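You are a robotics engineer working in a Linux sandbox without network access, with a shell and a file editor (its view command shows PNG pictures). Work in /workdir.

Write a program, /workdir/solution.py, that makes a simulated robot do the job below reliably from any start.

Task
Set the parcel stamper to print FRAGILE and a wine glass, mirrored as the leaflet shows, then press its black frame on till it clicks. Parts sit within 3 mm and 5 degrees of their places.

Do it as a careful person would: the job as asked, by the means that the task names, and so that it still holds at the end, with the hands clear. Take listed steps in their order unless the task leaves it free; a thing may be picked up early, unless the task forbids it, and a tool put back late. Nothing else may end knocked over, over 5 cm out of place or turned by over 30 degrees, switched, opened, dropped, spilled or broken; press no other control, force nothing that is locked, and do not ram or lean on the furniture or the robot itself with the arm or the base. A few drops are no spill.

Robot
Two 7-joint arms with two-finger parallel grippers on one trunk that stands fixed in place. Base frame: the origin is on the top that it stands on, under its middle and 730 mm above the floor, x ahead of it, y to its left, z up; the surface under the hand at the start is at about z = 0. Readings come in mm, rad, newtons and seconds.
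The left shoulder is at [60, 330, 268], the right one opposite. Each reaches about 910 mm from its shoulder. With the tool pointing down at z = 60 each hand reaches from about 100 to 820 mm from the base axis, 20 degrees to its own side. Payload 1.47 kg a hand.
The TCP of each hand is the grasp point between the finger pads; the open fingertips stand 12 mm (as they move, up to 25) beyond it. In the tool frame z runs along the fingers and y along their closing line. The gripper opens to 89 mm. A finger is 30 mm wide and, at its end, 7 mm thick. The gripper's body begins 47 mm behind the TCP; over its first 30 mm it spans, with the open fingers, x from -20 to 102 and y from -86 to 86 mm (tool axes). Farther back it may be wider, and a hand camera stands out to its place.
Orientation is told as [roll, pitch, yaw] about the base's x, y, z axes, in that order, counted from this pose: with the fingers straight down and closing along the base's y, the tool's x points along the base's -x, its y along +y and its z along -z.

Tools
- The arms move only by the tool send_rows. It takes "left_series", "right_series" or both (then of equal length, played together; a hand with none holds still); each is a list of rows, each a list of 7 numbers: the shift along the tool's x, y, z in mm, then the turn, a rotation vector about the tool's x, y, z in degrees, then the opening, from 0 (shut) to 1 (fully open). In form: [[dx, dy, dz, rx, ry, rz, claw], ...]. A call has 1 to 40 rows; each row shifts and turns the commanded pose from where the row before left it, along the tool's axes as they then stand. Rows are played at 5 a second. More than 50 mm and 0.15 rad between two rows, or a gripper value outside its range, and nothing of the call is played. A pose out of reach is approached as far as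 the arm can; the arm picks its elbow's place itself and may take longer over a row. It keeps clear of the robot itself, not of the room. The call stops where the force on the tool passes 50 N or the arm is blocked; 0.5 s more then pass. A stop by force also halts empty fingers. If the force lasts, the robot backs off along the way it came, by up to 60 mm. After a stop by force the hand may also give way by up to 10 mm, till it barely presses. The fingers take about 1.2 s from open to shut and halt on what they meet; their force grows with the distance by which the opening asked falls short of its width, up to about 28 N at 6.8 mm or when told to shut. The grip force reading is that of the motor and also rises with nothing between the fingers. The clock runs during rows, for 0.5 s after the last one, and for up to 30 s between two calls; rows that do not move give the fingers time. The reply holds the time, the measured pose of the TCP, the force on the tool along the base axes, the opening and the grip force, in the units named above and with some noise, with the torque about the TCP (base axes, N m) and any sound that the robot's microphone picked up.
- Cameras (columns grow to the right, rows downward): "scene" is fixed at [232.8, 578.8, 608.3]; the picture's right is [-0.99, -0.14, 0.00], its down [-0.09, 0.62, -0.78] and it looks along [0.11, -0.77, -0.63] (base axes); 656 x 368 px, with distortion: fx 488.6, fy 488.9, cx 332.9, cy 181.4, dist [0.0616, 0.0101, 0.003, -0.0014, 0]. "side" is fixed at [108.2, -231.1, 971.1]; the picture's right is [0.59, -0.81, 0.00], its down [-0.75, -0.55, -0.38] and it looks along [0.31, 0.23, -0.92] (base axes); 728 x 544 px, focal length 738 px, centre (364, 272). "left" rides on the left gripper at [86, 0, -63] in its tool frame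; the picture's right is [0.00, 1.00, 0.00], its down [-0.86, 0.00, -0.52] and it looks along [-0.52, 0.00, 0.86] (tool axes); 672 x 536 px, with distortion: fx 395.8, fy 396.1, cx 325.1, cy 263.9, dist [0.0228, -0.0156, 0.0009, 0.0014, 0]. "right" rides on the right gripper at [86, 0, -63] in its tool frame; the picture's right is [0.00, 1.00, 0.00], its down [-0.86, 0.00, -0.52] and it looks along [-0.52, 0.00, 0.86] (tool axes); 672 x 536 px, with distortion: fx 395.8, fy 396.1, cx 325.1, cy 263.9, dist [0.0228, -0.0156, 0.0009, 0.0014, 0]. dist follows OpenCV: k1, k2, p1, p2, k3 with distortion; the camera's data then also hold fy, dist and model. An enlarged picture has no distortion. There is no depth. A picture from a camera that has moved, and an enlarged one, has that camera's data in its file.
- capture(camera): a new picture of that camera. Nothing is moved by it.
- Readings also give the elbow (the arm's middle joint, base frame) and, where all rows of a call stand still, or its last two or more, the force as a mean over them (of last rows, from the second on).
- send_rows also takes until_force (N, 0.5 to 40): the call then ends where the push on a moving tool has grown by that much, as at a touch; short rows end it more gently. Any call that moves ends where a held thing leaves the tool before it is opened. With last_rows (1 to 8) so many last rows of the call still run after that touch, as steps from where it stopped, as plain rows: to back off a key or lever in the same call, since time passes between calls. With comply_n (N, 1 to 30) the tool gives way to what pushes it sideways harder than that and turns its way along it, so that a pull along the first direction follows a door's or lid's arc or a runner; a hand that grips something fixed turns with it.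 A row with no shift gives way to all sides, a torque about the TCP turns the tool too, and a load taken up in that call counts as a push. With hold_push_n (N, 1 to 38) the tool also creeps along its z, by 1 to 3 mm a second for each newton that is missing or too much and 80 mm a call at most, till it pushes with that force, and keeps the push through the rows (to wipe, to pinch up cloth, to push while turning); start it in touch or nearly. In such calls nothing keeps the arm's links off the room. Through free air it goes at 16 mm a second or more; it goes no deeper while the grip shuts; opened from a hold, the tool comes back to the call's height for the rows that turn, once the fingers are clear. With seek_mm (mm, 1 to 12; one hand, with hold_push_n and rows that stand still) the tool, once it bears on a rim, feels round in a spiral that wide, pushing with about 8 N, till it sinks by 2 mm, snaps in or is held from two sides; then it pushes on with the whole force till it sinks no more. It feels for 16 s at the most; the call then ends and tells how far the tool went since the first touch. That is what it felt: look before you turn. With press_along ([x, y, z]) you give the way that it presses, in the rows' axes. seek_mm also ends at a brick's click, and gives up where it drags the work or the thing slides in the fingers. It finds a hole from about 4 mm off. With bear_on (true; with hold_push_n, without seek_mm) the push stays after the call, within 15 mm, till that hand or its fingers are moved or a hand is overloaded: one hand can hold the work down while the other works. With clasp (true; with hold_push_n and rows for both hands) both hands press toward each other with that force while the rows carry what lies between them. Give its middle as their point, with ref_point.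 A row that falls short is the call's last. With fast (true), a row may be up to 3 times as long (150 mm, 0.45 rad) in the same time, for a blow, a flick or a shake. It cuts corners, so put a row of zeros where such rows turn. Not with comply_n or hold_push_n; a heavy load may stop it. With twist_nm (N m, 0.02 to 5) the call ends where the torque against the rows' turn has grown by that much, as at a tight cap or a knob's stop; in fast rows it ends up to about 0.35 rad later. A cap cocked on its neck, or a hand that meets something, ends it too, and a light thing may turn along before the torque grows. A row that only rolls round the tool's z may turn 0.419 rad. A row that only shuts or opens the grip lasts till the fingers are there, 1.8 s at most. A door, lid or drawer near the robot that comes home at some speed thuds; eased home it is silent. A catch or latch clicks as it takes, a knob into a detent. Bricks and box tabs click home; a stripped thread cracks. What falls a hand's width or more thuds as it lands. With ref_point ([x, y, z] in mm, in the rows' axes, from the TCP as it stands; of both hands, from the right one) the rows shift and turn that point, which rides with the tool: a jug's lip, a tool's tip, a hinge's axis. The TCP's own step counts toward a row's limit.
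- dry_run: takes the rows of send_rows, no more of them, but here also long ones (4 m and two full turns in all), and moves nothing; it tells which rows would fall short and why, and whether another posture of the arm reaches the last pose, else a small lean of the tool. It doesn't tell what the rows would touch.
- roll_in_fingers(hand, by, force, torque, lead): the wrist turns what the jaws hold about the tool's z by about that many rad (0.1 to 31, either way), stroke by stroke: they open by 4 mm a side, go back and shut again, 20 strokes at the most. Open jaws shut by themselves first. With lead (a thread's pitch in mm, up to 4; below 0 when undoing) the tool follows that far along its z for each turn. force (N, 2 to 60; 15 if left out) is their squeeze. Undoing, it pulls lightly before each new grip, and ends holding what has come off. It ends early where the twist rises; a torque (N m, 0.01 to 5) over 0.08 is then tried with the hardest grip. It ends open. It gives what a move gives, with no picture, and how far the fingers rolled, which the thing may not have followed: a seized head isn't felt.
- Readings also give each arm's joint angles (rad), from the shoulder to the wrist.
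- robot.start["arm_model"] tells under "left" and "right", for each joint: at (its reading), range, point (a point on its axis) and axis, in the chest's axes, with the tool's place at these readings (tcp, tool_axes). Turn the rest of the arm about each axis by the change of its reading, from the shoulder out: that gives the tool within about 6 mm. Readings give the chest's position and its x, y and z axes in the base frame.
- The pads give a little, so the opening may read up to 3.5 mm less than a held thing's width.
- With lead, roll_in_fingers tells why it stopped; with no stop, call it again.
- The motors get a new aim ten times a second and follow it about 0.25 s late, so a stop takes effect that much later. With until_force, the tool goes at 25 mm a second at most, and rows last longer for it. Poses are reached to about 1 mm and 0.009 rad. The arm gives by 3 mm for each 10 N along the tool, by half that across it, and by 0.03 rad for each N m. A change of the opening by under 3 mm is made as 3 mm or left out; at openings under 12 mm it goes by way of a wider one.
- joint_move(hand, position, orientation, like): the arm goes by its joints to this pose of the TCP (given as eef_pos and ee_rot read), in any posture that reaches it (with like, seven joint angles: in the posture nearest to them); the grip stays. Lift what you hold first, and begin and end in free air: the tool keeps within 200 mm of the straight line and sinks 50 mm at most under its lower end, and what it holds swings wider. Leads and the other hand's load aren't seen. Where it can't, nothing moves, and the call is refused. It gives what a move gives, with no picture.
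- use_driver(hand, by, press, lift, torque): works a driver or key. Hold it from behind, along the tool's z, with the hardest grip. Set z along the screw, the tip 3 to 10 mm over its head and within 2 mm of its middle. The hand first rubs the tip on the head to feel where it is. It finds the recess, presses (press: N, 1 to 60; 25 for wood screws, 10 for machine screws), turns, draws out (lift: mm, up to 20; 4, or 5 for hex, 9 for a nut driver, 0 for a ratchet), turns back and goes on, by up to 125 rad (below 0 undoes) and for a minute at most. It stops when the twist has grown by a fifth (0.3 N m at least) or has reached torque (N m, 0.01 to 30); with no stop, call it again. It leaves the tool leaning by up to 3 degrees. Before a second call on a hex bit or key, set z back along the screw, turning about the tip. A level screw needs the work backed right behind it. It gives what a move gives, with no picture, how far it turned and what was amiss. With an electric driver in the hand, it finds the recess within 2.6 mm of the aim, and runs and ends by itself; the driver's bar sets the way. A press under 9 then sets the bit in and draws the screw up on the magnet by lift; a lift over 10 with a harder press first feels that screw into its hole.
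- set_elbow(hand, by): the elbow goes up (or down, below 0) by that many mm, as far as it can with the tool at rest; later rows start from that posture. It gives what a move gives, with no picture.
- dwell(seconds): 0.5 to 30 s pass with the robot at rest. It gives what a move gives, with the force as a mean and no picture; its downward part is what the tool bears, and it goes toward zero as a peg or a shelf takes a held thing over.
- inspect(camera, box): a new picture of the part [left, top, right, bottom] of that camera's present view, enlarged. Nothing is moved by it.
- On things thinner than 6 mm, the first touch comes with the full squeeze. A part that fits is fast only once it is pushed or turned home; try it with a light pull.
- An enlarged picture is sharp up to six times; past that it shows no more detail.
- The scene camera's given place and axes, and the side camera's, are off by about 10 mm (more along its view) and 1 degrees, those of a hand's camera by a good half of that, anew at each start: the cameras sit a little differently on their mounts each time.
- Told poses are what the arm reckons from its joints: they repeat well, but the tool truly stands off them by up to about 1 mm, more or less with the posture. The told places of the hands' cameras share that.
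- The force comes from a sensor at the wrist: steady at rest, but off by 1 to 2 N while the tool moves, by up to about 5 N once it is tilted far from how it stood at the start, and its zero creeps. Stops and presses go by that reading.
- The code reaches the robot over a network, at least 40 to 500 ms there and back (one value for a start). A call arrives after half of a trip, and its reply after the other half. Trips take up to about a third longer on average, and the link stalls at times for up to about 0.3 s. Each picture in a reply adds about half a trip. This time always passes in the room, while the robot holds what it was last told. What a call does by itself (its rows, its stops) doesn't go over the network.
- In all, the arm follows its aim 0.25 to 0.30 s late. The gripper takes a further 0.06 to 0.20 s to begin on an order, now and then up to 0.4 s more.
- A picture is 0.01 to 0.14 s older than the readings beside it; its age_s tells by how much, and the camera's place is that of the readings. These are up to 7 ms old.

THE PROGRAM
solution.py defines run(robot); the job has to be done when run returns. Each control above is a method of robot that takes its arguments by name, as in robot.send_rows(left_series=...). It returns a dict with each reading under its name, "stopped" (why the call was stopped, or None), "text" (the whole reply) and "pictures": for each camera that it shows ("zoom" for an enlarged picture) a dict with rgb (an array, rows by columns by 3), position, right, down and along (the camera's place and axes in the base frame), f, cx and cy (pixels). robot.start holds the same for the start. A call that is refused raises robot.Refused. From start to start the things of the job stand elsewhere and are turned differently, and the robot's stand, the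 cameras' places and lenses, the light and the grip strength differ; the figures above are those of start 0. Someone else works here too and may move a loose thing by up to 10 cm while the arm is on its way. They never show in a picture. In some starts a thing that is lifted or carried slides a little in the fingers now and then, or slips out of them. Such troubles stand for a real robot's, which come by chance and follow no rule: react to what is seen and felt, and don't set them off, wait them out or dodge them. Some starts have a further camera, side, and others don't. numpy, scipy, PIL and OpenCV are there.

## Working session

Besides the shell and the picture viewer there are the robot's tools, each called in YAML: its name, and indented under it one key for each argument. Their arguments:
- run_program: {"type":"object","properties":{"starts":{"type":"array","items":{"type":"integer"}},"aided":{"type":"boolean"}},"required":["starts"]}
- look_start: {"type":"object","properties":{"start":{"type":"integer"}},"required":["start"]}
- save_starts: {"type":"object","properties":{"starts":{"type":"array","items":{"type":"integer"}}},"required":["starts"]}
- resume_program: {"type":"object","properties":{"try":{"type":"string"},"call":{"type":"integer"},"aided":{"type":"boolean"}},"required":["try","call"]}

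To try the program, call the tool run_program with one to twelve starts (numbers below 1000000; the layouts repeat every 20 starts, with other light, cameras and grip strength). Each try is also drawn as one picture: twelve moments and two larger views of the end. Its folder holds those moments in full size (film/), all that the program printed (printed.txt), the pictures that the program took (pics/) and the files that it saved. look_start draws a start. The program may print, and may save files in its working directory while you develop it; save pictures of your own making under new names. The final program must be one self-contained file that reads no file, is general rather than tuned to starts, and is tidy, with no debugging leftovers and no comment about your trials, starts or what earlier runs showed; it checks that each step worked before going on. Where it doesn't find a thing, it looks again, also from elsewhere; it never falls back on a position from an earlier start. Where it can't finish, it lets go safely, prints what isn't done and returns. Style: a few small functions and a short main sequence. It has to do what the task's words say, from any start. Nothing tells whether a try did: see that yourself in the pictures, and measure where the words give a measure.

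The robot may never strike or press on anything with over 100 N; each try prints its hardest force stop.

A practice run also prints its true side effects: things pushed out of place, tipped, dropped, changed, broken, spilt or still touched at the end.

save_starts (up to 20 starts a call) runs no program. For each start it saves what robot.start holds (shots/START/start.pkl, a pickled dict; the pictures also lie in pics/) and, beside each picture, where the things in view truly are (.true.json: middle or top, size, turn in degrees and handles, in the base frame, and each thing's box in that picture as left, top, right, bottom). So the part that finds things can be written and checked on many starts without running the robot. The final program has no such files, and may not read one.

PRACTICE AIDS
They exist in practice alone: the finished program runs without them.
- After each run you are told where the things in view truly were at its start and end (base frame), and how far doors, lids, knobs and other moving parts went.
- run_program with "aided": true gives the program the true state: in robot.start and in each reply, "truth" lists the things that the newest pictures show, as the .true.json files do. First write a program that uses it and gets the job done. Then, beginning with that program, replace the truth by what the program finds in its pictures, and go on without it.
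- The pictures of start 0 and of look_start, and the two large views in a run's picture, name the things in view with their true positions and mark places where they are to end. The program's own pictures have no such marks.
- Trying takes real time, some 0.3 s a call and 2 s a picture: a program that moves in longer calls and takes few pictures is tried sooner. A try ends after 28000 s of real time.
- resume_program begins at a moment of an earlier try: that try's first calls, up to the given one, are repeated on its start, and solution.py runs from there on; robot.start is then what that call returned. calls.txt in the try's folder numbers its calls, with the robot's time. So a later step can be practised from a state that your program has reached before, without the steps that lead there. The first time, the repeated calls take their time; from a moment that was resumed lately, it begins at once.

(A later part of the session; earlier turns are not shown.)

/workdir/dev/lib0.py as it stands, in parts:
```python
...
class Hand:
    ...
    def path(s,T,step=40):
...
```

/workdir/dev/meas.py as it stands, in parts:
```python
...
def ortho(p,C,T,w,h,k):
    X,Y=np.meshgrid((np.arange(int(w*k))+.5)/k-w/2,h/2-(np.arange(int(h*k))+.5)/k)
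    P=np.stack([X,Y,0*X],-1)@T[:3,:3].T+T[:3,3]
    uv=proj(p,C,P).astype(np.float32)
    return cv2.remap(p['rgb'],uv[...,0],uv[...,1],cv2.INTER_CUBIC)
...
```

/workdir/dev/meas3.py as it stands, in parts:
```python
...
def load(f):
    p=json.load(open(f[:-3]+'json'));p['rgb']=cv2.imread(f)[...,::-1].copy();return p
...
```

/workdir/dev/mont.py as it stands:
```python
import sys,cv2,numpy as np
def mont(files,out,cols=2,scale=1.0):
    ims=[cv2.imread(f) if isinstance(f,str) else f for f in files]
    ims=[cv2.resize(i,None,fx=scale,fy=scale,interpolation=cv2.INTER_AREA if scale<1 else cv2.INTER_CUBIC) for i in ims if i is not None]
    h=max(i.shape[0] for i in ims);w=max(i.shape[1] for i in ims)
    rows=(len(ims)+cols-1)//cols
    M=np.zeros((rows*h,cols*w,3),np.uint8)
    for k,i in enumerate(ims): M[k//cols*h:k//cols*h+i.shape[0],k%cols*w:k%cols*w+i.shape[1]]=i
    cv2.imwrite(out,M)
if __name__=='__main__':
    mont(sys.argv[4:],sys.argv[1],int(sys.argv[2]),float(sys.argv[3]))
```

run_program:
  starts: [0]
  aided: true

```text
start 0: the program ran to its end; ended at 159 s after 131 calls; force stops 0; side effects: none; picture: runs/005_start0/film.png
truly, at the start (base frame, mm): letter f block middle [473.0, 25.0, 21.0], turned -63.0 degrees; letter r block middle [374.0, -379.0, 21.0], turned 67.0 degrees; letter a block middle [476.0, 189.0, 21.0], turned 98.0 degrees; letter g block middle [492.0, -314.0, 21.0], turned -1.0 degrees; letter i block middle [398.0, 127.0, 21.0], turned 175.0 degrees; letter l block middle [242.0, -436.0, 21.0], turned 180.0 degrees; letter e block middle [331.0, 42.0, 21.0], turned -140.0 degrees; wine glass block middle [329.0, -257.0, 21.0], turned -69.0 degrees; retaining frame middle [462.0, -130.0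, 12.0], turned -90.0 degrees; type holder middle [362.0, -130.0, 19.0], turned -90.0 degrees; leaflet middle [649.0, -121.0, 133.0], turned -91.0 degrees; green work board middle [372.0, -130.0, 9.0], turned -90.0 degrees; letter o block middle [302.0, 100.0, 21.0], turned -94.0 degrees; orange t-shirt middle [340.0, 391.0, 31.0], its own corners (two of the hem, then the upper outer ends) [[353.0, 357.0, 7.0], [357.0, 384.0, 1.0], [425.0, 449.0, 1.0], [238.0, 363.0, 1.0]], the middle of its top edge [322.0, 435.0, 2.0], 21% lying open; letter t block middle [277.0, -280.0, 21.0], turned -87.0 degrees; letter p block middle [432.0, -360.0, 21.0], turned 94.0 degrees
truly, at the end (base frame, mm): letter f block middle [473.0, 25.0, 21.0], turned -63.0 degrees; letter r block middle [374.0, -379.0, 21.0], turned 67.0 degrees; letter a block middle [476.0, 189.0, 21.0], turned 98.0 degrees; letter g block middle [492.0, -314.0, 21.0], turned -1.0 degrees; letter i block middle [398.0, 127.0, 21.0], turned 175.0 degrees; letter e block middle [331.0, 42.0, 21.0], turned -140.0 degrees; wine glass block middle [329.0, -257.0, 21.0], turned -69.0 degrees; retaining frame middle [462.0, -130.0, 12.0], turned -90.0 degrees; letter t block middle [362.0, -207.0, 39.0], turned -90.0 degrees; type holder middle [362.0, -130.0, 19.0], turned -90.0 degrees; green work board middle [372.0, -130.0, 9.0], turned -90.0 degrees; orange t-shirt middle [340.0, 391.0, 31.0], its own corners (two of the hem, then the upper outer ends) [[353.0, 357.0, 7.0], [357.0, 384.0, 1.0], [425.0, 449.0, 1.0], [238.0, 363.0, 1.0]], the middle of its top edge [322.0, 435.0, 2.0], 21% lying open; leaflet middle [649.0, -121.0, 133.0], turned -91.0 degrees; letter o block middle [302.0, 100.0, 21.0],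 turned -94.0 degrees; red tape gun middle [251.0, 634.0, 29.0], turned 10.0 degrees
  0.5] [-2.   0.3 -3.1] [-0.1 -0.1  0.7] [-0.02, 0.02, 0.0] True []
0 -2.0 [-1.9  0.6 -0.1] [-1.4  0.4 -3.2] [-0.4 -0.2  1.1] [0.0, 0.0, 0.0] True []
0 -1.5 [-2.   0.4  0.2] [-1.4  0.4 -3. ] [-0.5 -0.4  1.1] [-0.05, 0.01, -0.01] True []
0 -1.0 [-1.4  0.3  0. ] [-0.7  0.9 -3.1] [-0.2  0.3  1. ] [-0.03, -0.02, -0.01] True []
0 -0.5 [-1.   0.4  0. ] [ 0.2 -0.1 -3.9] [-0.2 -0.4  0.3] [-0.06, 0.0, -0.01] True []
0 0.0 [-0.1 -0.2  0.1] [ 0.6 -0.1 -3.8] [-0.2 -0.3  0.5] [-0.05, -0.01, -0.01] True []
0 0.5 [ 0.   0.3 -0.3] [ 0.8  0.4 -3.8] [-0.4 -0.2  0.6] [-0.05, -0.02, -0.01] True []
0 1.0 [0.9 0.2 0.4] [ 1.3  0.3 -3.9] [-0.4 -0.3  0.5] [-0.05, -0.02, -0.01] True []
0 1.5 [1.2 0.1 0.7] [ 2.1 -0.1 -3.9] [-0.5  0.   0.5] [-0.07, -0.03, 0.0] True []
0 2.0 [1.6 0.1 0.5] [ 1.9  0.3 -4. ] [-0.4  0.2  0.6] [-0.07, 0.0, 0.0] True []
0 2.5 [2.7 0.2 0.6] [ 2.2  0.3 -3.7] [-0.4  0.1  0.5] [-0.07, 0.0, 0.0] True []
1 -2.5 [ 0.5 -1.9  0.3] [ -0.1  -2.1 -11.1] [-0.3  0.5  0.1] [-0.07, -0.03, -0.01] False []
1 -2.0 [ 0.3 -1.5  0.1] [  0.2  -1.8 -11.6] [-0.3  0.6  0.2] [-0.1, -0.04, -0.01] False []
1 -1.5 [ 0.  -0.9  0.6] [ 0.7 -1.1 -4.1] [-0.2  0.1  0.4] [-0.07, -0.01, -0.01] True []
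1 -1.0 [ 0.2 -1.2  0.5] [ 0.7 -1.1 -4.5] [-0.6  0.1  0.6] [-0.12, -0.02, -0.01] True []
1 -0.5 [ 0.2 -0.1  0.5] [ 0.8  0.7 -3.1] [-0.5  0.8  0.6] [-0.1, -0.02, 0.0] True []
1 0.0 [-0.5  0.4 -0.2] [ 0.3  0.8 -3.2] [-0.3  0.8  0.7] [-0.12, 0.0, -0.01] True []
1 0.5 [ 0.   0.3 -0.1] [ 0.4  0.9 -3.2] [-0.3  0.3  0.5] [-0.06, -0.03, -0.01] True []
1 1.0 [ 0.5  1.8 -0.4] [ 0.8  2.  -3.2] [-0.5  0.7  0.7] [-0.07, -0.04, -0.02] True []
1 1.5 [ 0.2  1.4 -0.3] [ 0.6  2.  -3.2] [-0.3  0.3  0.4] [-0.08, -0.04, -0.01] True []
1 2.0 [ 0.4  2.7 -0.4] [-0.1  2.7 -3.1] [-0.4  0.3  0.8] [-0.08, -0.03, 0.0] True []
1 2.5 [-0.1  2.5 -0.3] [ 0.5  2.7 -3.3] [-0.4  0.6  0.6] [-0.1, -0.03, -0.02] True []
r [ 362.  -196.8   77. ] err [ 0.7  0.7 -0.3] [-0.11 -0.11 -0.22] q [ 1.05 -0.22 -0.67  2.72 -0.24  0.6  -0.98] F [-0.4  0.7 -0.1]  
r [ 362.  -196.8   57. ] err [ 0.6  1.  16.8] [-0.11 -0.11 -0.22] q [ 1.05 -0.21 -0.67  2.73 -0.23  0.59 -0.98] F [-0.6  0.8  0.9] stopped in row 8 (right hand): the force on the tool changed 
["stopped in row 8 (right hand): the force on the tool changed by as much as was asked; the commanded pose now lies on the row's line, as far along as the tool got"]
[]
r [ 362.  -196.8   97. ] err [ 0.   0.6 -0.3] [-0.23 -0.11 -0.28] q [ 1.02 -0.29 -0.63  2.71 -0.28  0.69 -0.95] F [-0.2  0.4 -0.1]
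```

```bash
cd /workdir; sed -n 3,33p runs/005_start0/printed.txt | cut -c1-150; cat > dev/showlog.py <<'E'
import pickle,sys,cv2
from mont import mont
L=pickle.load(open(sys.argv[1]+'/log.pkl','rb'))
mont([l['pic']['rgb'][...,::-1].copy() for l in L],'dev/m1.png',int(sys.argv[2]),float(sys.argv[3]))
E
python3 dev/showlog.py runs/005_start0 4 0.7
```

```text
[-0.3 -0.6  1.1] [ 1.19  -0.138 -0.616  2.609 -0.133  0.654 -0.888]
[-0.3 -0.8  1.1] [ 1.19  -0.138 -0.616  2.609 -0.133  0.654 -0.888]
[-0.5 -0.   0.8] [ 1.192 -0.136 -0.614  2.608 -0.131  0.654 -0.888]
[-0.4 -0.4  0.8] [ 1.19  -0.136 -0.614  2.608 -0.131  0.654 -0.888]
[-0.4 -0.7  0.8] [ 1.19  -0.136 -0.614  2.608 -0.131  0.654 -0.888]
[-0.4 -0.9  0.8] [ 1.19  -0.136 -0.614  2.608 -0.131  0.654 -0.888]
[-0.4 -1.1  0.8] [ 1.19  -0.136 -0.614  2.608 -0.131  0.654 -0.888]
[-0.5 -0.2  1. ] [ 1.192 -0.134 -0.613  2.606 -0.129  0.654 -0.887]
[-0.5 -0.5  1. ] [ 1.192 -0.134 -0.613  2.606 -0.129  0.654 -0.887]
[-0.5 -0.8  1. ] [ 1.192 -0.134 -0.613  2.606 -0.129  0.654 -0.887]
[-0.5 -1.   1. ] [ 1.192 -0.134 -0.613  2.606 -0.129  0.654 -0.887]
[-0.4 -1.3  1. ] [ 1.192 -0.134 -0.613  2.606 -0.129  0.654 -0.887]
[-0.7 -0.5  0.6] [ 1.194 -0.133 -0.611  2.604 -0.127  0.653 -0.885]
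[-0.6 -0.9  0.6] [ 1.194 -0.133 -0.613  2.604 -0.127  0.653 -0.887]
[-0.6 -0.9  1.1] [ 1.194 -0.133 -0.613  2.604 -0.127  0.653 -0.887]
[-0.9 -1.   0.9] [ 1.194 -0.129 -0.613  2.606 -0.124  0.649 -0.888]
[-0.9 -0.9  1.5] [ 1.194 -0.129 -0.613  2.606 -0.126  0.649 -0.888]
[-0.8 -0.9  0.8] [ 1.196 -0.126 -0.613  2.606 -0.122  0.646 -0.89 ]
[-0.8 -0.8  1.4] [ 1.194 -0.126 -0.613  2.606 -0.122  0.646 -0.89 ]
[-0.8 -1.1  0.5] [ 1.196 -0.122 -0.613  2.608 -0.12   0.642 -0.892]
[-0.8 -1.1  1.1] [ 1.196 -0.122 -0.613  2.608 -0.12   0.642 -0.892]
[-0.8 -0.9  0.5] [ 1.196 -0.119 -0.614  2.608 -0.117  0.639 -0.894]
r [ 277. -274.   87.] err [-0.8 -0.3  1.2] [0.   0.   0.15] q [ 0.75 -0.79 -0.65  3.04 -0.59  0.88 -0.96] F [-0.3 -0.1  0.5]  
r [ 277. -274.   47.] err [-0.6 -1.   1. ] [0.17 0.   0.2 ] q [ 0.76 -0.58 -0.73  3.07 -0.66  0.64 -0.95] F [-0.1  0.1  0.2]  
21.8 27.7 [-0.2  0.1  0.2] []
r [ 277. -274.  107.] err [-1.  -1.7  1. ] [0.11 0.   0.2 ] q [ 0.76 -0.88 -0.62  3.01 -0.56  0.99 -0.96] F [0.  0.1 0. ]  
r [ 362.  -196.8  102. ] err [-0.7 -1.2  1. ] [-0.11 -0.11 -0.22] q [ 1.09 -0.33 -0.7   2.7  -0.33  0.72 -0.91] F [0.2 0.  0. ]  
r [ 362.  -196.8   77. ] err [-0.1 -1.1  0.7] [-0.12 -0.23 -0.22] q [ 1.11 -0.24 -0.74  2.73 -0.29  0.61 -0.95] F [ 0.  -0.1  0. ]  
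0 -2.5 [-2.4  0.7  0.5] [-2.   0.3 -3.1] [-0.1 -0.1  0.7] [-0.02, 0.02, 0.0] True []
0 -2.0 [-1.9  0.6 -0.1] [-1.4  0.4 -3.2] [-0.4 -0.2  1.1] [0.0, 0.0, 0.0] True []
0 -1.5 [-2.   0.4  0.2] [-1.4  0.4 -3. ] [-0.5 -0.4  1.1] [-0.05, 0.01, -0.01] True []
```

View /workdir/dev/m1.png

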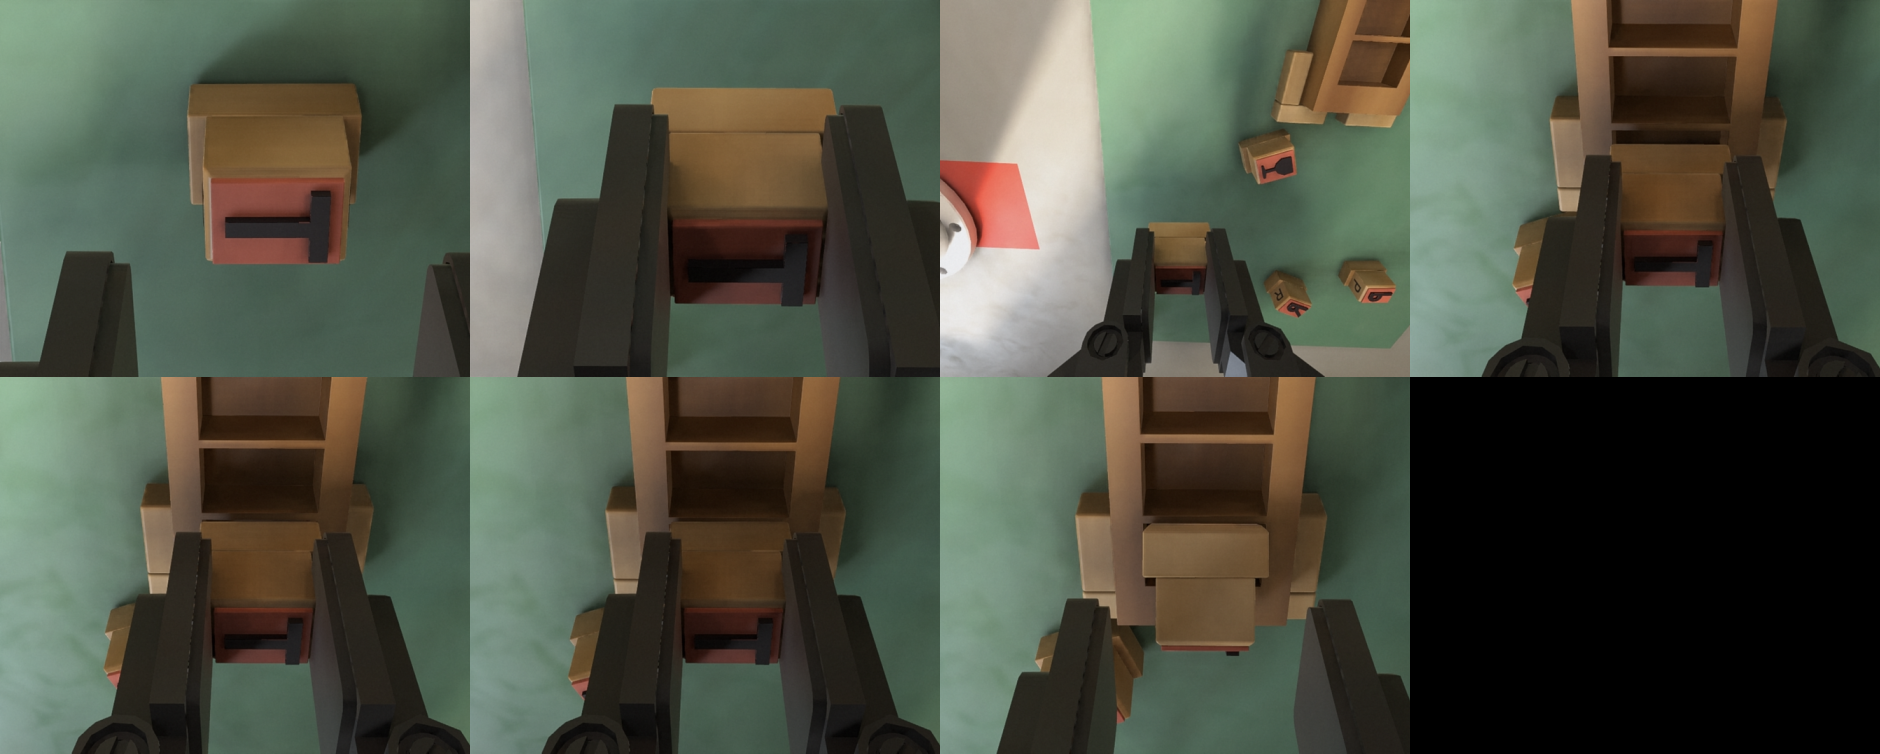

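```bash
cd /workdir
cat > dev/col.py <<'E'
import cv2,numpy as np
from mont import mont
ims=[]
for s in range(20):
    im=cv2.imread(f'shots/{s}/pics/000_right.png')[:230,:,::-1].astype(np.float32)
    im=np.vstack([im,cv2.imread(f'shots/{s}/pics/000_left.png')[:230,:,::-1].astype(np.float32)])
    im=cv2.GaussianBlur(im,(0,0),.8)
    l=np.log(im+4);a=(l[...,0]-l[...,1]).ravel();b=(l[...,2]-l[...,1]).ravel()
    x=np.clip((a+.7)*180,0,329).astype(int);y=np.clip((.25-b)*180,0,219).astype(int)
    n=np.zeros((220,330));np.add.at(n,(y,x),1)
    o=cv2.applyColorMap(np.clip(np.log1p(n)*38,0,255).astype(np.uint8),cv2.COLORMAP_INFERNO)
    for v in (-.5,0,.5,1): cv2.line(o,(int((v+.7)*180),0),(int((v+.7)*180),220),(90,90,90) if v else (200,200,200))
    for v in (-.5,0): cv2.line(o,(0,int((.25-v)*180)),(330,int((.25-v)*180)),(90,90,90) if v else (200,200,200))
    cv2.putText(o,str(s),(5,210),0,.6,(255,255,255));ims.append(o)
mont(ims,'dev/m1.png',5)
E
python3 dev/col.py
```

```text
(no output)
```

View /workdir/dev/m1.png

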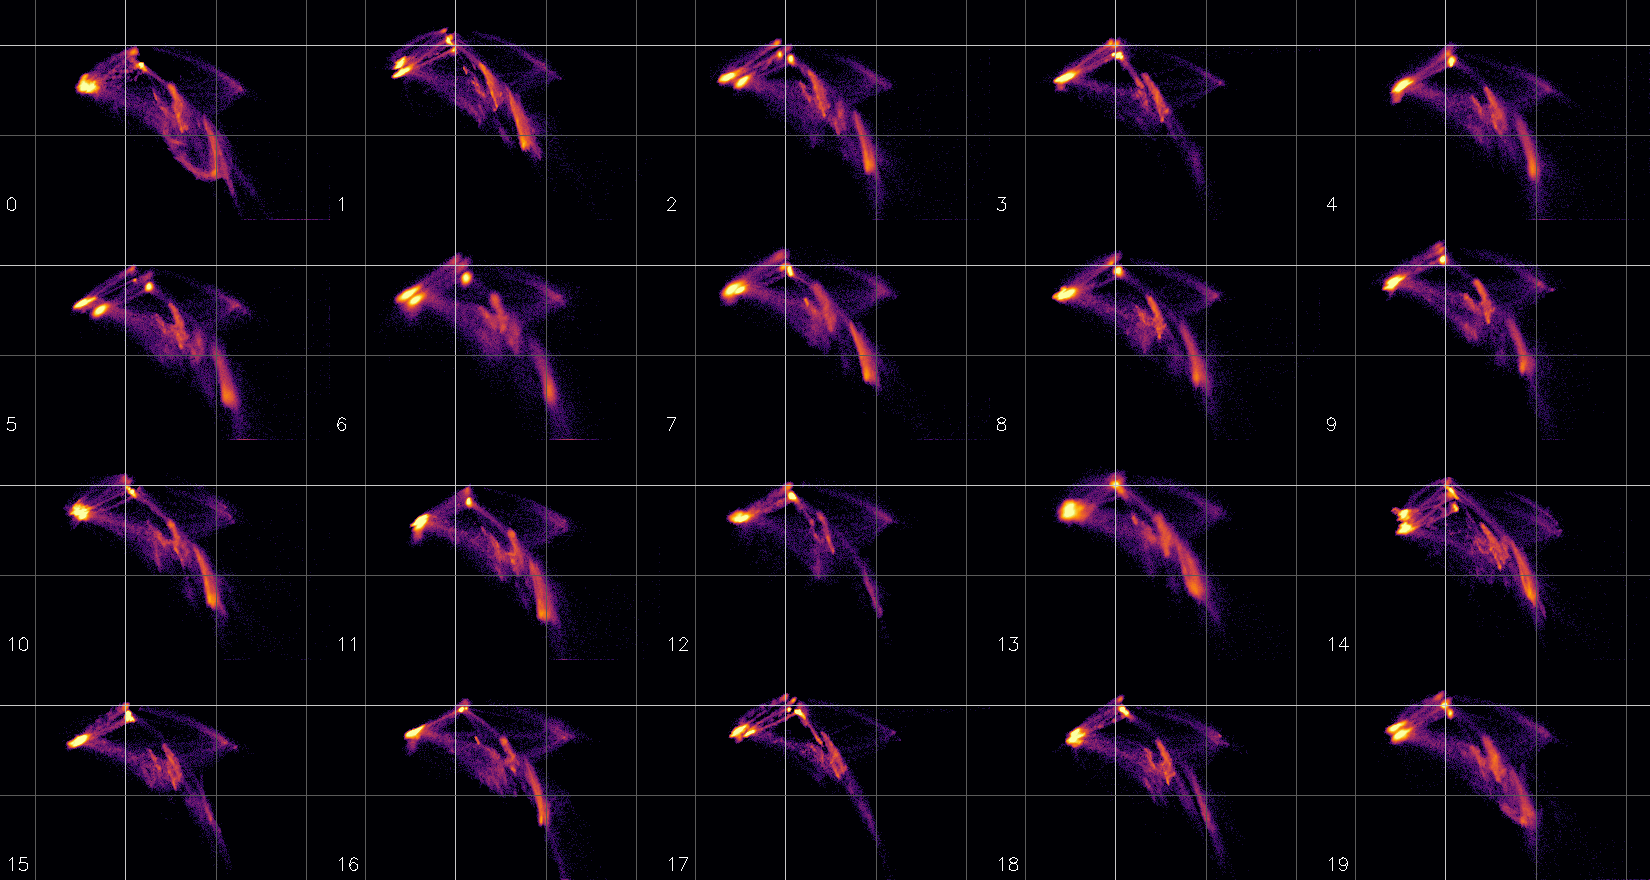

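```bash
mkdir -p /workdir/src; cd /workdir; cat > src/a_geometry.py <<'E'
import itertools

import cv2
import numpy as np
from scipy.optimize import least_squares
from scipy.spatial.transform import Rotation

inv, norm = np.linalg.inv, np.linalg.norm


# ---------------------------------------------------------------- poses (4 x 4, mm and degrees)

def pose(x=0, y=0, z=0, rx=0, ry=0, rz=0):
    """A shift and a rotation vector as a matrix."""
    return placed((x, y, z), Rotation.from_rotvec((rx, ry, rz), degrees=True).as_matrix())


def placed(position, axes):
    matrix = np.eye(4)
    matrix[:3, :3], matrix[:3, 3] = axes, position
    return matrix


def numbers(matrix):
    """The inverse of pose()."""
    return np.r_[matrix[:3, 3], Rotation.from_matrix(matrix[:3, :3]).as_rotvec(degrees=True)]


def carried(matrix, points):
    return np.asarray(points, float) @ matrix[:3, :3].T + matrix[:3, 3]


def heading(vector):
    return np.degrees(np.arctan2(vector[1], vector[0]))


def lean(matrix):
    """The angle between a pose's z and straight up."""
    return np.degrees(np.arccos(np.clip(matrix[2, 2], -1, 1)))


def differs(a, b, mm, degrees):
    change = numbers(inv(a) @ b)
    return norm(change[:3]) > mm or norm(change[3:]) > degrees
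E
cat > src/b_shapes.py <<'E'


# ---------------------------------------------------------------- the parts

WOOD, RED, BLACK, HOLLOW, GREEN = range(5)


def slab(material, *levels, at=(0, 0)):
    """A convex piece through rectangles (z, width, length), listed from the bottom up."""
    signs = ((-1, -1), (1, -1), (1, 1), (-1, 1))
    return material, np.array([[(at[0] + i * w / 2, at[1] + j * l / 2, z) for i, j in signs] for z, w, l in levels])


class Shape:
    """Convex pieces, and points with directions along all of their edges."""

    def __init__(self, spacing, *pieces):
        self.pieces, self.corners = pieces, np.vstack([rings.reshape(-1, 3) for _, rings in pieces])
        samples = []
        for material, rings in pieces:
            for starts, ends in ((rings, np.roll(rings, 1, 1)), (rings[:-1], rings[1:])):
                for a, b in zip(starts.reshape(-1, 3), ends.reshape(-1, 3)):
                    count = int(norm(b - a) / spacing)
                    samples += [(*(a + (b - a) * (k + 1) / (count + 1)), *(b - a) / norm(b - a), material)
                                for k in range(count)]
        samples = np.array(samples)
        self.points, self.tangents, self.materials = samples[:, :3], samples[:, 3:6], samples[:, 6].astype(int)


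BOARD_TOP, HOLDER_HEIGHT, POCKET_DEPTH = 6, 26, 12
POCKETS = [73.5 - 21 * k for k in range(8)]
BLOCK = Shape(1.3, slab(WOOD, (0, 16, 26), (1, 18, 28), (12, 18, 28)),
              slab(WOOD, (12, 18, 22), (26.5, 18, 22), (27.5, 16, 20)), slab(RED, (27.5, 15.6, 19.6), (28.5, 15.6, 19.6)))
HOLDER = Shape(3, slab(WOOD, (0, 192, 44), (HOLDER_HEIGHT, 192, 44)),
               *(slab(HOLLOW, (HOLDER_HEIGHT, 18.8, 28.8), at=(x, 0)) for x in POCKETS))
FRAME = Shape(3, *(slab(BLACK, (0, 192, 10), (11, 192, 10), at=(0, y)) for y in (-17, 17)),
              *(slab(BLACK, (0, 13, 44), (11, 13, 44), at=(x, 0)) for x in (-89.5, 89.5)))
E
cat > src/c_vision.py <<'E'


# ---------------------------------------------------------------- seeing

def told_place(shot):
    return placed(shot["position"], np.column_stack([shot["right"], shot["down"], shot["along"]]))


def tint(rgb):
    """Red and blue against green, on a log scale: this hardly changes with the shade."""
    logs = np.log(cv2.GaussianBlur(rgb.astype(np.float32), (0, 0), 1) + 4)
    return logs[..., [0, 2]] - logs[..., [1]]


class Picture:
    """An undistorted picture, its camera, and for each pixel how well each material fits it."""

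    def __init__(self, shot, mount_error, cast):
        self.camera = told_place(shot) @ mount_error
        self.f, self.centre = shot["f"], np.array([shot["cx"], shot["cy"]])
        self.rgb = cv2.GaussianBlur(shot["rgb"].astype(np.float32), (0, 0), 0.8)
        r, b = np.moveaxis(tint(shot["rgb"]) - np.float32(cast), -1, 0)
        red, warm, green = np.clip([(r + 0.6 * b - 0.15) / 0.16, (r - b - 0.15) / 0.2, (-r - 0.5 * b - 0.1) / 0.16], 0, 1)
        shade = -2 * np.log(self.rgb[..., 0] + 4)
        self.maps = np.dstack([warm * (1 - red), red, (1 - warm) * (1 - green), shade, green * (1 - warm)])

    def pixels(self, points):
        local = (points - self.camera[:3, 3]) @ self.camera[:3, :3]
        return local[..., :2] / np.maximum(local[..., 2:], 1) * self.f + self.centre

    def point(self, pixel, z):
        """Where the ray through a pixel is at the height z."""
        ray = self.camera[:3, :3] @ np.append((pixel - self.centre) / self.f, 1)
        return self.camera[:3, 3] + ray * (z - self.camera[2, 3]) / ray[2]

    def scale(self, point):
        """Pixels to the millimetre."""
        return self.f / max((point - self.camera[:3, 3]) @ self.camera[:3, 2], 1)

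    def outlines(self, shape, where):
        """The pieces' materials and corner pixels, the hindmost first."""
        eye = carried(inv(where), self.camera[:3, 3])[2]
        pieces = sorted(shape.pieces, key=lambda piece: -abs(piece[1][..., 2].mean() - eye))
        return [(material, self.pixels(carried(where, rings.reshape(-1, 3)))) for material, rings in pieces]


def paint(outlines, size, zoom=1, corner=0):
    labels = np.full(size, -1, np.int8)
    for material, pixels in outlines:
        hull = cv2.convexHull(np.int32(np.clip(pixels * zoom - corner, -5e3, 5e3) * 16))
        cv2.fillConvexPoly(labels, hull, material, shift=4)
    return labels


def sampled(image, pixels):
    pixels = np.float32(pixels)
    return cv2.remap(image, pixels[..., 0], pixels[..., 1], cv2.INTER_LINEAR, borderMode=cv2.BORDER_REPLICATE)


def search(shape, guesses, picture, reach, grain=1.0):
    """Slide each guess sideways by up to reach; return (agreement of the colours, pose), the best first."""
    zoom = 1 / (grain * picture.scale(guesses[0][:3, 3]))
    materials = sorted({material for material, _ in shape.pieces} - {HOLLOW})
    maps = 2 * cv2.resize(picture.maps[..., materials], None, fx=zoom, fy=zoom, interpolation=cv2.INTER_AREA) - 1
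    reach, results = int(reach / grain), []
    for guess in guesses:
        outlines = [(m, pixels) for m, pixels in picture.outlines(shape, guess) if m != HOLLOW]
        middle = carried(guess, shape.corners.mean(0))
        pixels = np.vstack([pixels for _, pixels in outlines]) * zoom
        corner = np.floor(pixels.min(0)) - 3
        size = np.int32(np.clip(pixels.max(0) - corner + 4, 1, 400))
        labels = paint(outlines, size[::-1], zoom, corner + (1 - zoom) / 2)
        masks = [np.float32(labels == material) for material in materials]
        weights = np.dstack([2 * mask - cv2.dilate(mask, np.ones((5, 5))) for mask in masks])
        window = cv2.warpAffine(maps, np.c_[np.eye(2), reach - corner], tuple(size + 2 * reach))
        _, score, _, at = cv2.minMaxLoc(cv2.matchTemplate(window, weights, cv2.TM_CCORR))
        moved = picture.point(picture.pixels(middle) + (np.array(at) - reach) / zoom, middle[2])
        results.append((score / (np.abs(weights).sum() + 1), pose(*(moved - middle)) @ guess))
    return sorted(results, key=lambda result: -result[0])


def find_edges(shape, where, picture, reach):
    """For the outline points in view: their indices, the edge pixels found within reach, normals and strengths."""
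    points = carried(where, shape.points)
    pixels = picture.pixels(points)
    along = picture.pixels(points + shape.tangents @ where[:3, :3].T) - pixels
    along /= norm(along, axis=1, keepdims=True) + 1e-9
    normals = along[:, ::-1] * (1, -1)
    size = picture.rgb.shape[:2]
    labels = paint(picture.outlines(shape, where), size)
    inside = ((pixels > 4) & (pixels < np.array(size[::-1]) - 5)).all(1)
    behind, ahead = (labels[tuple(np.int32(np.round(pixels + k * normals) * inside[:, None]).T[::-1])] == shape.materials
                     for k in (-1.6, 1.6))
    chosen = np.flatnonzero(inside & (behind != ahead))
    if len(chosen) == 0:
        return chosen, pixels[:0], normals[:0], np.zeros(0)
    pixels, along, normals = pixels[chosen], along[chosen], (normals * np.where(behind, 1, -1)[:, None])[chosen]
    reach = int(2 * max(reach * picture.scale(points.mean(0)), 1.5))
    steps = np.arange(-reach - 5, reach + 6) / 2
    lines = [pixels[:, None] + steps[:, None] * normals[:, None] + k * along[:, None] for k in (-1.5, 0, 1.5)]
    colours = sum(sampled(picture.rgb, line) for line in lines) / 3
    fits = sum(sampled(picture.maps, line) for line in lines)[np.arange(len(chosen)), :, shape.materials[chosen]] / 3
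    change = np.clip(2 * (fits[:, :-10] - fits[:, 10:]), 0, 1)
    slope = norm(colours[:, 6:-4] - colours[:, 4:-6], axis=2)
    peaks = (slope[:, 1:-1] >= slope[:, :-2]) & (slope[:, 1:-1] > slope[:, 2:])
    merit = peaks * (change * np.sqrt(slope))[:, 1:-1] * (1 - 0.4 * (np.arange(1 - reach, reach) / reach) ** 2)
    rows, best = np.arange(len(chosen)), merit.argmax(1) + 1
    a, b, c = (slope[rows, best + k] for k in (-1, 0, 1))
    offsets = (best - reach + np.clip((a - c) / np.minimum(2 * (a + c) - 4 * b, -1e-6), -0.5, 0.5)) / 2
    return chosen, pixels + offsets[:, None] * normals, normals, np.clip(merit.max(1) / 2, 0, 1)


def refine(shape, guess, picture, freedom, reaches=(2.5, 1.5, 0.8, 0.4)):
    """Fit the outline to the picture's edges. freedom: how far each of the six numbers may be off.

    Returns the share of the outline that lies on an edge, and the pose."""
    middle = pose(*shape.corners.mean(0))
    scale, change, share = picture.scale(guess[:3, 3]), np.zeros(6), 0.0

    def moved(change):
        return guess @ middle @ pose(*(change * freedom)) @ inv(middle)

    def misses(change):
        return ((picture.pixels(carried(moved(change), shape.points[chosen])) - found) * normals).sum(1) / scale

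    for reach in reaches:
        chosen, found, normals, strength = find_edges(shape, moved(change), picture, reach)
        if len(chosen) < 12:
            return 0.0, guess
        for _ in range(3):
            weights = strength / np.sqrt(1 + (misses(change) / (0.35 * reach)) ** 2) / (0.7 * reach)
            slopes = np.column_stack([misses(change + 1e-3 * unit) - misses(change) for unit in np.eye(6)]) / 1e-3
            change = change - np.linalg.lstsq(np.vstack([slopes * weights[:, None], np.eye(6)]),
                                              np.r_[misses(change) * weights, change], rcond=None)[0]
        share = np.mean((strength > 0.3) & (np.abs(misses(change)) < max(0.25, 0.8 / scale)))
    return share, moved(change)
E
cat > dev/v.py <<'E'
import glob,pickle,json,sys,os
sys.path.insert(0,'/workdir/dev')
from mont import mont
for _f in sorted(glob.glob('/workdir/src/*.py')): exec(compile(open(_f).read(),_f,'exec'))
def load(f):
    p=json.load(open(f[:-3]+'json'));p['rgb']=cv2.imread(f)[...,::-1].copy();return p
def overlay(pic,items,txt='',gain=1.3):
    im=cv2.convertScaleAbs(pic.rgb[...,::-1],alpha=gain)
    for sh,T in items:
        ch,found,n,st=find_edges(sh,T,pic,.4)
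        for p,f,s in zip(pic.pixels(carried(T,sh.points[ch])),found,st):
            cv2.circle(im,tuple(np.int32(p*16)),24,(0,255,255) if s>.3 else (255,0,0),-1,cv2.LINE_AA,4)
    cv2.putText(im,txt,(5,28),0,.9,(255,255,255),2)
    return im
np.set_printoptions(precision=2,suppress=True,linewidth=170)
E
cat > dev/meas4.py <<'E'
from v import *
fix=pickle.load(open('dev/fix0.pkl','rb'));cast=(0.04,-.05)
f=sorted(glob.glob('runs/003_start0/pics/*zoom.png'))
V=[(Picture(load(f[k]),fix,cast),pose(277,-280,6,0,0,-87) if k<7 else pose(374,-379,6,0,0,67)) for k in range(4,12)]
L=pickle.load(open('runs/004_start0/log.pkl','rb'))
tr={t['name']:t for t in json.load(open('shots/0/pics/000_side.true.json'))['things']}
V+=[(Picture(l['pic'],fix,cast),pose(*tr[l['tag']]['centre'][:2],6,0,0,tr[l['tag']]['yaw'])) for l in L if 'block' in l['tag']]
def mk(d,ref=None):
    c,hb,bl,ht,c2,pw,pl,hp,bw,W,Ln=d
    P=(slab(WOOD,(0,W-2*c,Ln-2*c),(c,W,Ln),(hb,W,Ln)),slab(WOOD,(hb,bw,bl),(ht-c2,bw,bl),(ht,bw-2*c2,bl-2*c2)),slab(RED,(ht,pw,pl),(hp,pw,pl)))
    return P
d0=np.array([1,12,22,27.5,1,15.6,19.6,28.5,18,18,28.])
for it in range(3):
    S=Shape(1.3,*mk(d0))
    # linear map corners->points
    Ts=[];M=[]
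    for p,T in V:
        s,T=search(S,[T],p,6)[0];sh,T=refine(S,T,p,np.array([3,3,3,3,3,3.]));Ts.append(T);M.append(find_edges(S,T,p,.5))
        if it==2: print(round(s,2),round(sh,2),numbers(T))
    def pts(d):
        out=[]
        for (m,r0),(m,r) in zip(mk(d0),mk(d)):
            for (s0,e0),(s,e) in zip(((r0,np.roll(r0,1,1)),(r0[:-1],r0[1:])),((r,np.roll(r,1,1)),(r[:-1],r[1:]))):
                for a0,b0,a,b in zip(*(q.reshape(-1,3) for q in (s0,e0,s,e))):
                    n=int(norm(b0-a0)/1.3); out.append(a+(b-a)*((np.arange(n)+1)/(n+1))[:,None])
        return np.vstack(out)
    def res(x):
        P=pts(x[:11]);o=[(x[:11]-d0)*.3,[(x[10]-28)*100]]
        for i,((p,_),T,(ch,fo,n,st)) in enumerate(zip(V,Ts,M)):
            y=x[11+6*i:17+6*i];o+=[((p.pixels(carried(T@pose(*y),P[ch]))-fo)*n).sum(1)*st,y*.3,numbers(T@pose(*y))[2:3]-6,(T@pose(*y))[2,:2]*100]
        return np.concatenate(o)
    s=least_squares(res,np.r_[d0,np.zeros(6*len(V))],loss='cauchy',f_scale=.7,max_nfev=15);d0=s.x[:11];print(d0,np.median(abs(s.fun)))
mont([overlay(p,[(S,T)])[60:480,120:560] for (p,_),T in zip(V[:10],Ts)],'dev/m1.png',5,.85)
E
time python3 dev/meas4.py
```

```text
[ 0.91 11.17 21.99 26.98  1.15 15.65 19.63 27.89 18.03 17.93 28.06] 0.31752224796804407
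[ 0.89 11.06 21.98 26.87  1.16 15.66 19.63 27.81 18.02 17.88 28.06] 0.3232720723714712
0.69 0.96 [ 277.33 -278.31    6.42    1.06   -1.51  -86.26]
0.78 0.97 [ 277.99 -278.36    5.84    0.29   -1.11  -85.63]
0.74 0.99 [ 278.23 -278.83    5.94   -0.19   -0.59  -86.01]
0.71 0.97 [ 374.88 -377.04    5.93   -0.44   -0.54   67.58]
0.7 0.96 [ 374.97 -377.02    5.69   -1.32   -0.34   67.45]
0.81 0.96 [ 373.99 -377.3     5.97    0.2    -0.64   67.81]
0.74 0.86 [ 375.13 -377.48    5.56   -0.29    0.84   67.54]
0.53 0.99 [ 375.33 -377.15    6.14   -0.51   -0.41   67.29]
0.65 0.99 [472.24  27.45   7.08   0.19   0.67 -62.15]
0.62 0.98 [ 374.41 -377.62    6.32    0.29   -0.37   67.48]
0.6 0.99 [474.69 191.29   5.9    0.59  -0.58  99.19]
0.56 0.99 [ 492.81 -312.32    5.82   -0.28   -0.86   -0.1 ]
0.7 0.97 [397.7  128.93   7.    -1.55   0.37 175.39]
0.64 0.99 [ 242.23 -435.48    6.22   -0.64   -0.53 -179.58]
0.64 0.99 [ 330.44   43.78    5.6    -0.41    0.26 -139.71]
0.59 0.96 [ 329.27 -255.17    5.96    0.76    0.74  -67.96]
0.47 0.91 [302.08 101.68   5.31   0.11  -0.52 -93.4 ]
0.65 0.99 [ 277.68 -279.05    6.3    -0.31   -0.48  -86.25]
0.61 0.99 [ 432.27 -358.82    6.1    -0.2    -0.09   94.59]
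[ 0.87 10.96 21.98 26.85  1.15 15.66 19.64 27.78 18.01 17.91 28.07] 0.31587411694026896
real	0m16.841s
user	0m22.149s
sys	0m0.565s
```

```bash
cd /workdir
python3 - <<'E'
s=open('src/b_shapes.py').read()
a=s.index('BLOCK =');b=s.index('HOLDER =')
s=s[:a]+'''BLOCK = Shape(1.3, slab(WOOD, (0, 16.2, 26.2), (0.9, 18, 28), (11, 18, 28)),
              slab(WOOD, (11, 18, 22), (25.8, 18, 22), (26.9, 15.7, 19.7)),
              slab(RED, (26.9, 15.65, 19.65), (27.8, 15.65, 19.65)))
'''+s[b:]
open('src/b_shapes.py','w').write(s)
E
cat > dev/meas5.py <<'E'
from v import *
from meas import ortho
fix=pickle.load(open('dev/fix0.pkl','rb'));cast=(0.04,-.05)
L=pickle.load(open('runs/004_start0/log.pkl','rb'))
Fi=[l for l in L if l['tag']=='finger'];ims=[]
for l,ax in ((Fi[0],1),(Fi[2],0)):
    T=l['other'];z=np.array([0,0,-1.]);u=np.eye(3)[ax]
    P=T@placed([0,0,-45],np.stack([u,z,np.cross(u,z)],1))
    im=cv2.convertScaleAbs(ortho(l['pic'],told_place(l['pic']),P,200,160,3.5)[...,::-1].copy(),alpha=1.6)
    for t in range(-100,101,20): cv2.line(im,(int((t+100)*3.5),0),(int((t+100)*3.5),560),(0,0,255) if t else (255,0,0),1);cv2.putText(im,str(t),(int((t+100)*3.5),12),0,.4,(0,0,0))
    for t in range(-120,41,20): y=int((t+125)*3.5);cv2.line(im,(0,y),(700,y),(0,160,0),1);cv2.putText(im,str(t),(0,y),0,.4,(0,0,0))
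    ims.append(im)
mont(ims,'dev/m1.png',2)
f=sorted(glob.glob('runs/003_start0/pics/*zoom.png'))
V=[Picture(l['pic'],fix,cast) for l in L if l['tag']=='frame']+[Picture(load(f[k]),fix,cast) for k in (12,13)]
def mk(w,l,h): return Shape(3,*(slab(BLACK,(0,192,22-w/2),(h,192,22-w/2),at=(0,y*(22+w/2)/2)) for y in(-1,1)),*(slab(BLACK,(0,96-l/2,44),(h,96-l/2,44),at=(x*(96+l/2)/2,0)) for x in(-1,1)))
from meas import match,rect,fit,cat
for p in V:
    S=mk(23,166,11);s,T=search(S,[pose(462,-130,6,0,0,-90)],p,8,1.5)[0];sh,T=refine(S,T,p,np.array([3,3,.5,.3,.3,3.]));print(round(s,2),round(sh,2),numbers(T))
    ch,fo,n,st=find_edges(S,T,p,1.2)
    for z in (0,11):
        m=(abs(S.points[ch,2]-z)<.1)&(st>.5);q=carried(inv(T),np.array([p.point(x,T[2,3]+z) for x in fo[m]]).reshape(-1,3));P=S.points[ch][m];tn=S.tangents[ch][m]
        for ax in (0,1):
            print('  z',z,'ax',ax,[(float(v),round(float(np.median(q[k,ax])),2),int(k.sum())) for v in np.unique(P[abs(tn[:,ax])<.1,ax].round(1)) for k in [(abs(P[:,ax]-v)<.06)&(abs(tn[:,ax])<.1)] if k.sum()>2])
# leaflet: corners in right picture
p=load('runs/002_start0/pics/000_right.png');C=told_place(p)@fix
K=np.array([[p['f'],0,p['cx']],[0,p['fy'],p['cy']],[0,0,1]])
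uv=np.array([[147,253],[566,257],[111,390],[612,393.]]);n=cv2.undistortPoints(uv[:,None],K,np.array(p['dist']))[:,0]
R=np.c_[n,np.ones(4)]@C[:3,:3].T
for a,b in ((0,1),(2,3)):
    d=(R[b]/-R[b,2]-R[a]/-R[a,2]);h=420/norm(d);print(C[:3,3]+R[a]/-R[a,2]*h,C[:3,3]+R[b]/-R[b,2]*h)
E
python3 dev/meas5.py
```

```text
0.6 0.58 [ 462.3  -129.79    5.74   -0.36    0.3   -89.34]
  z 0 ax 0 []
  z 0 ax 1 [(-11.5, -11.55, 55), (11.5, 12.12, 54)]
  z 11 ax 0 []
  z 11 ax 1 [(-22.0, -22.02, 62), (-11.5, -11.49, 52), (22.0, 21.43, 62)]
0.64 0.71 [ 462.1  -127.93    4.98    0.13    0.15  -89.3 ]
  z 0 ax 0 []
  z 0 ax 1 [(-22.0, -21.99, 72), (11.5, 12.22, 15)]
  z 11 ax 0 [(-96.0, -96.17, 20), (96.0, 95.9, 20)]
  z 11 ax 1 [(-11.5, -11.48, 34), (22.0, 21.98, 72)]
0.23 0.65 [ 462.09 -127.5     4.9    -0.17    0.58  -89.29]
  z 0 ax 0 []
  z 0 ax 1 [(-22.0, -22.06, 26), (11.5, 12.35, 17)]
  z 11 ax 0 [(96.0, 95.93, 20)]
  z 11 ax 1 [(-11.5, -12.93, 18), (22.0, 21.27, 27)]
0.45 0.61 [ 460.41 -127.3     5.97    0.15    0.07  -89.26]
  z 0 ax 0 [(96.0, 96.18, 20)]
  z 0 ax 1 [(-11.5, -12.15, 21), (11.5, 12.47, 24)]
  z 11 ax 0 []
  z 11 ax 1 [(-22.0, -21.96, 30), (22.0, 21.99, 29)]
[ 553.36 -325.77    8.36] [551.4   94.22   8.36]
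[ 619.34 -325.92  123.83] [615.16  94.06 123.83]
```

View /workdir/dev/m1.png

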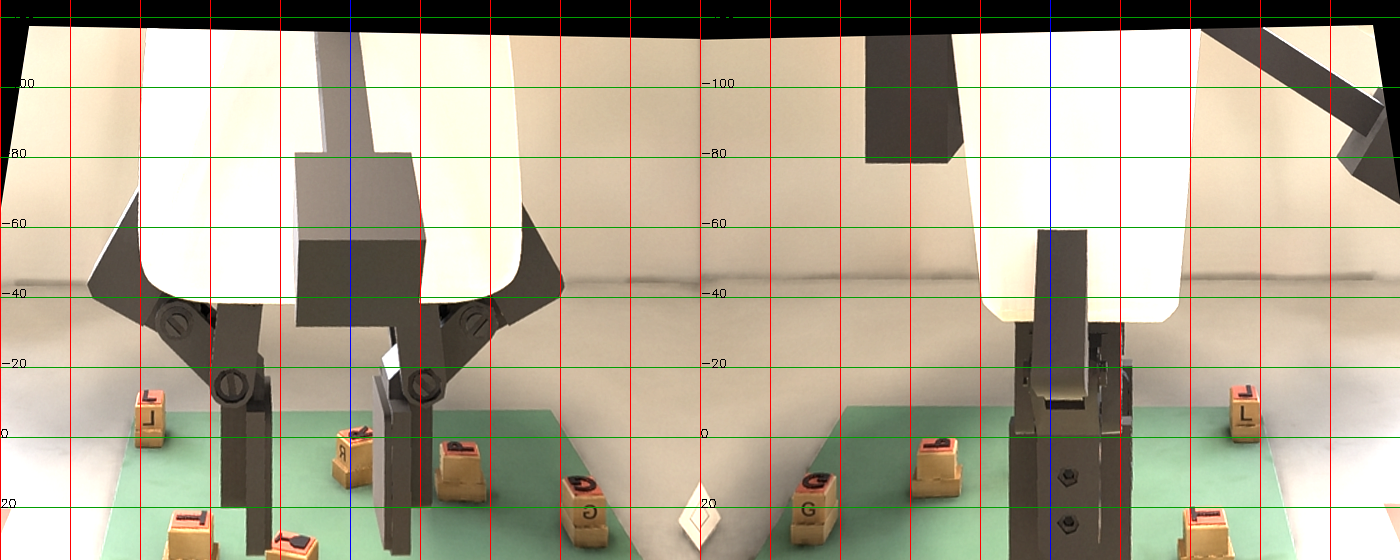

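```bash
cd /workdir
cat > dev/meas6.py <<'E'
from v import *
from meas import ortho
fix=pickle.load(open('dev/fix0.pkl','rb'))
L=pickle.load(open('runs/004_start0/log.pkl','rb'))
p=[l for l in L if l['tag']=='frame'][1]['pic']
T=pose(462.1,-127.93,4.98,0.13,0.15,-89.3)
im=ortho(p,told_place(p)@fix,T@pose(z=11),200,50,10).astype(float)
g=im.mean(2)
for name,prof,x0 in (('len',g[230:270].mean(0),-100),):
    d=np.abs(np.gradient(cv2.GaussianBlur(prof[None],(0,0),2)[0]))
    print([(round(x0+(i+.5)/10,2),round(d[i],2)) for i in range(1,len(d)-1) if d[i]>d[i-1] and d[i]>=d[i+1] and d[i]>.5])
cv2.imwrite('dev/m1.png',cv2.convertScaleAbs(np.hstack([im[:,:450],im[:,-450:]])[...,::-1],alpha=1.8))
E
python3 dev/meas6.py
```

```text
[(-96.75, np.float64(0.6)), (-96.05, np.float64(6.32)), (-95.35, np.float64(1.37)), (-85.45, np.float64(0.89)), (-84.55, np.float64(4.77)), (-80.05, np.float64(6.16)), (-78.75, np.float64(0.75)), (-76.35, np.float64(0.5)), (79.05, np.float64(0.86)), (80.55, np.float64(5.36)), (84.75, np.float64(4.6)), (95.25, np.float64(0.66)), (95.95, np.float64(5.23))]
```

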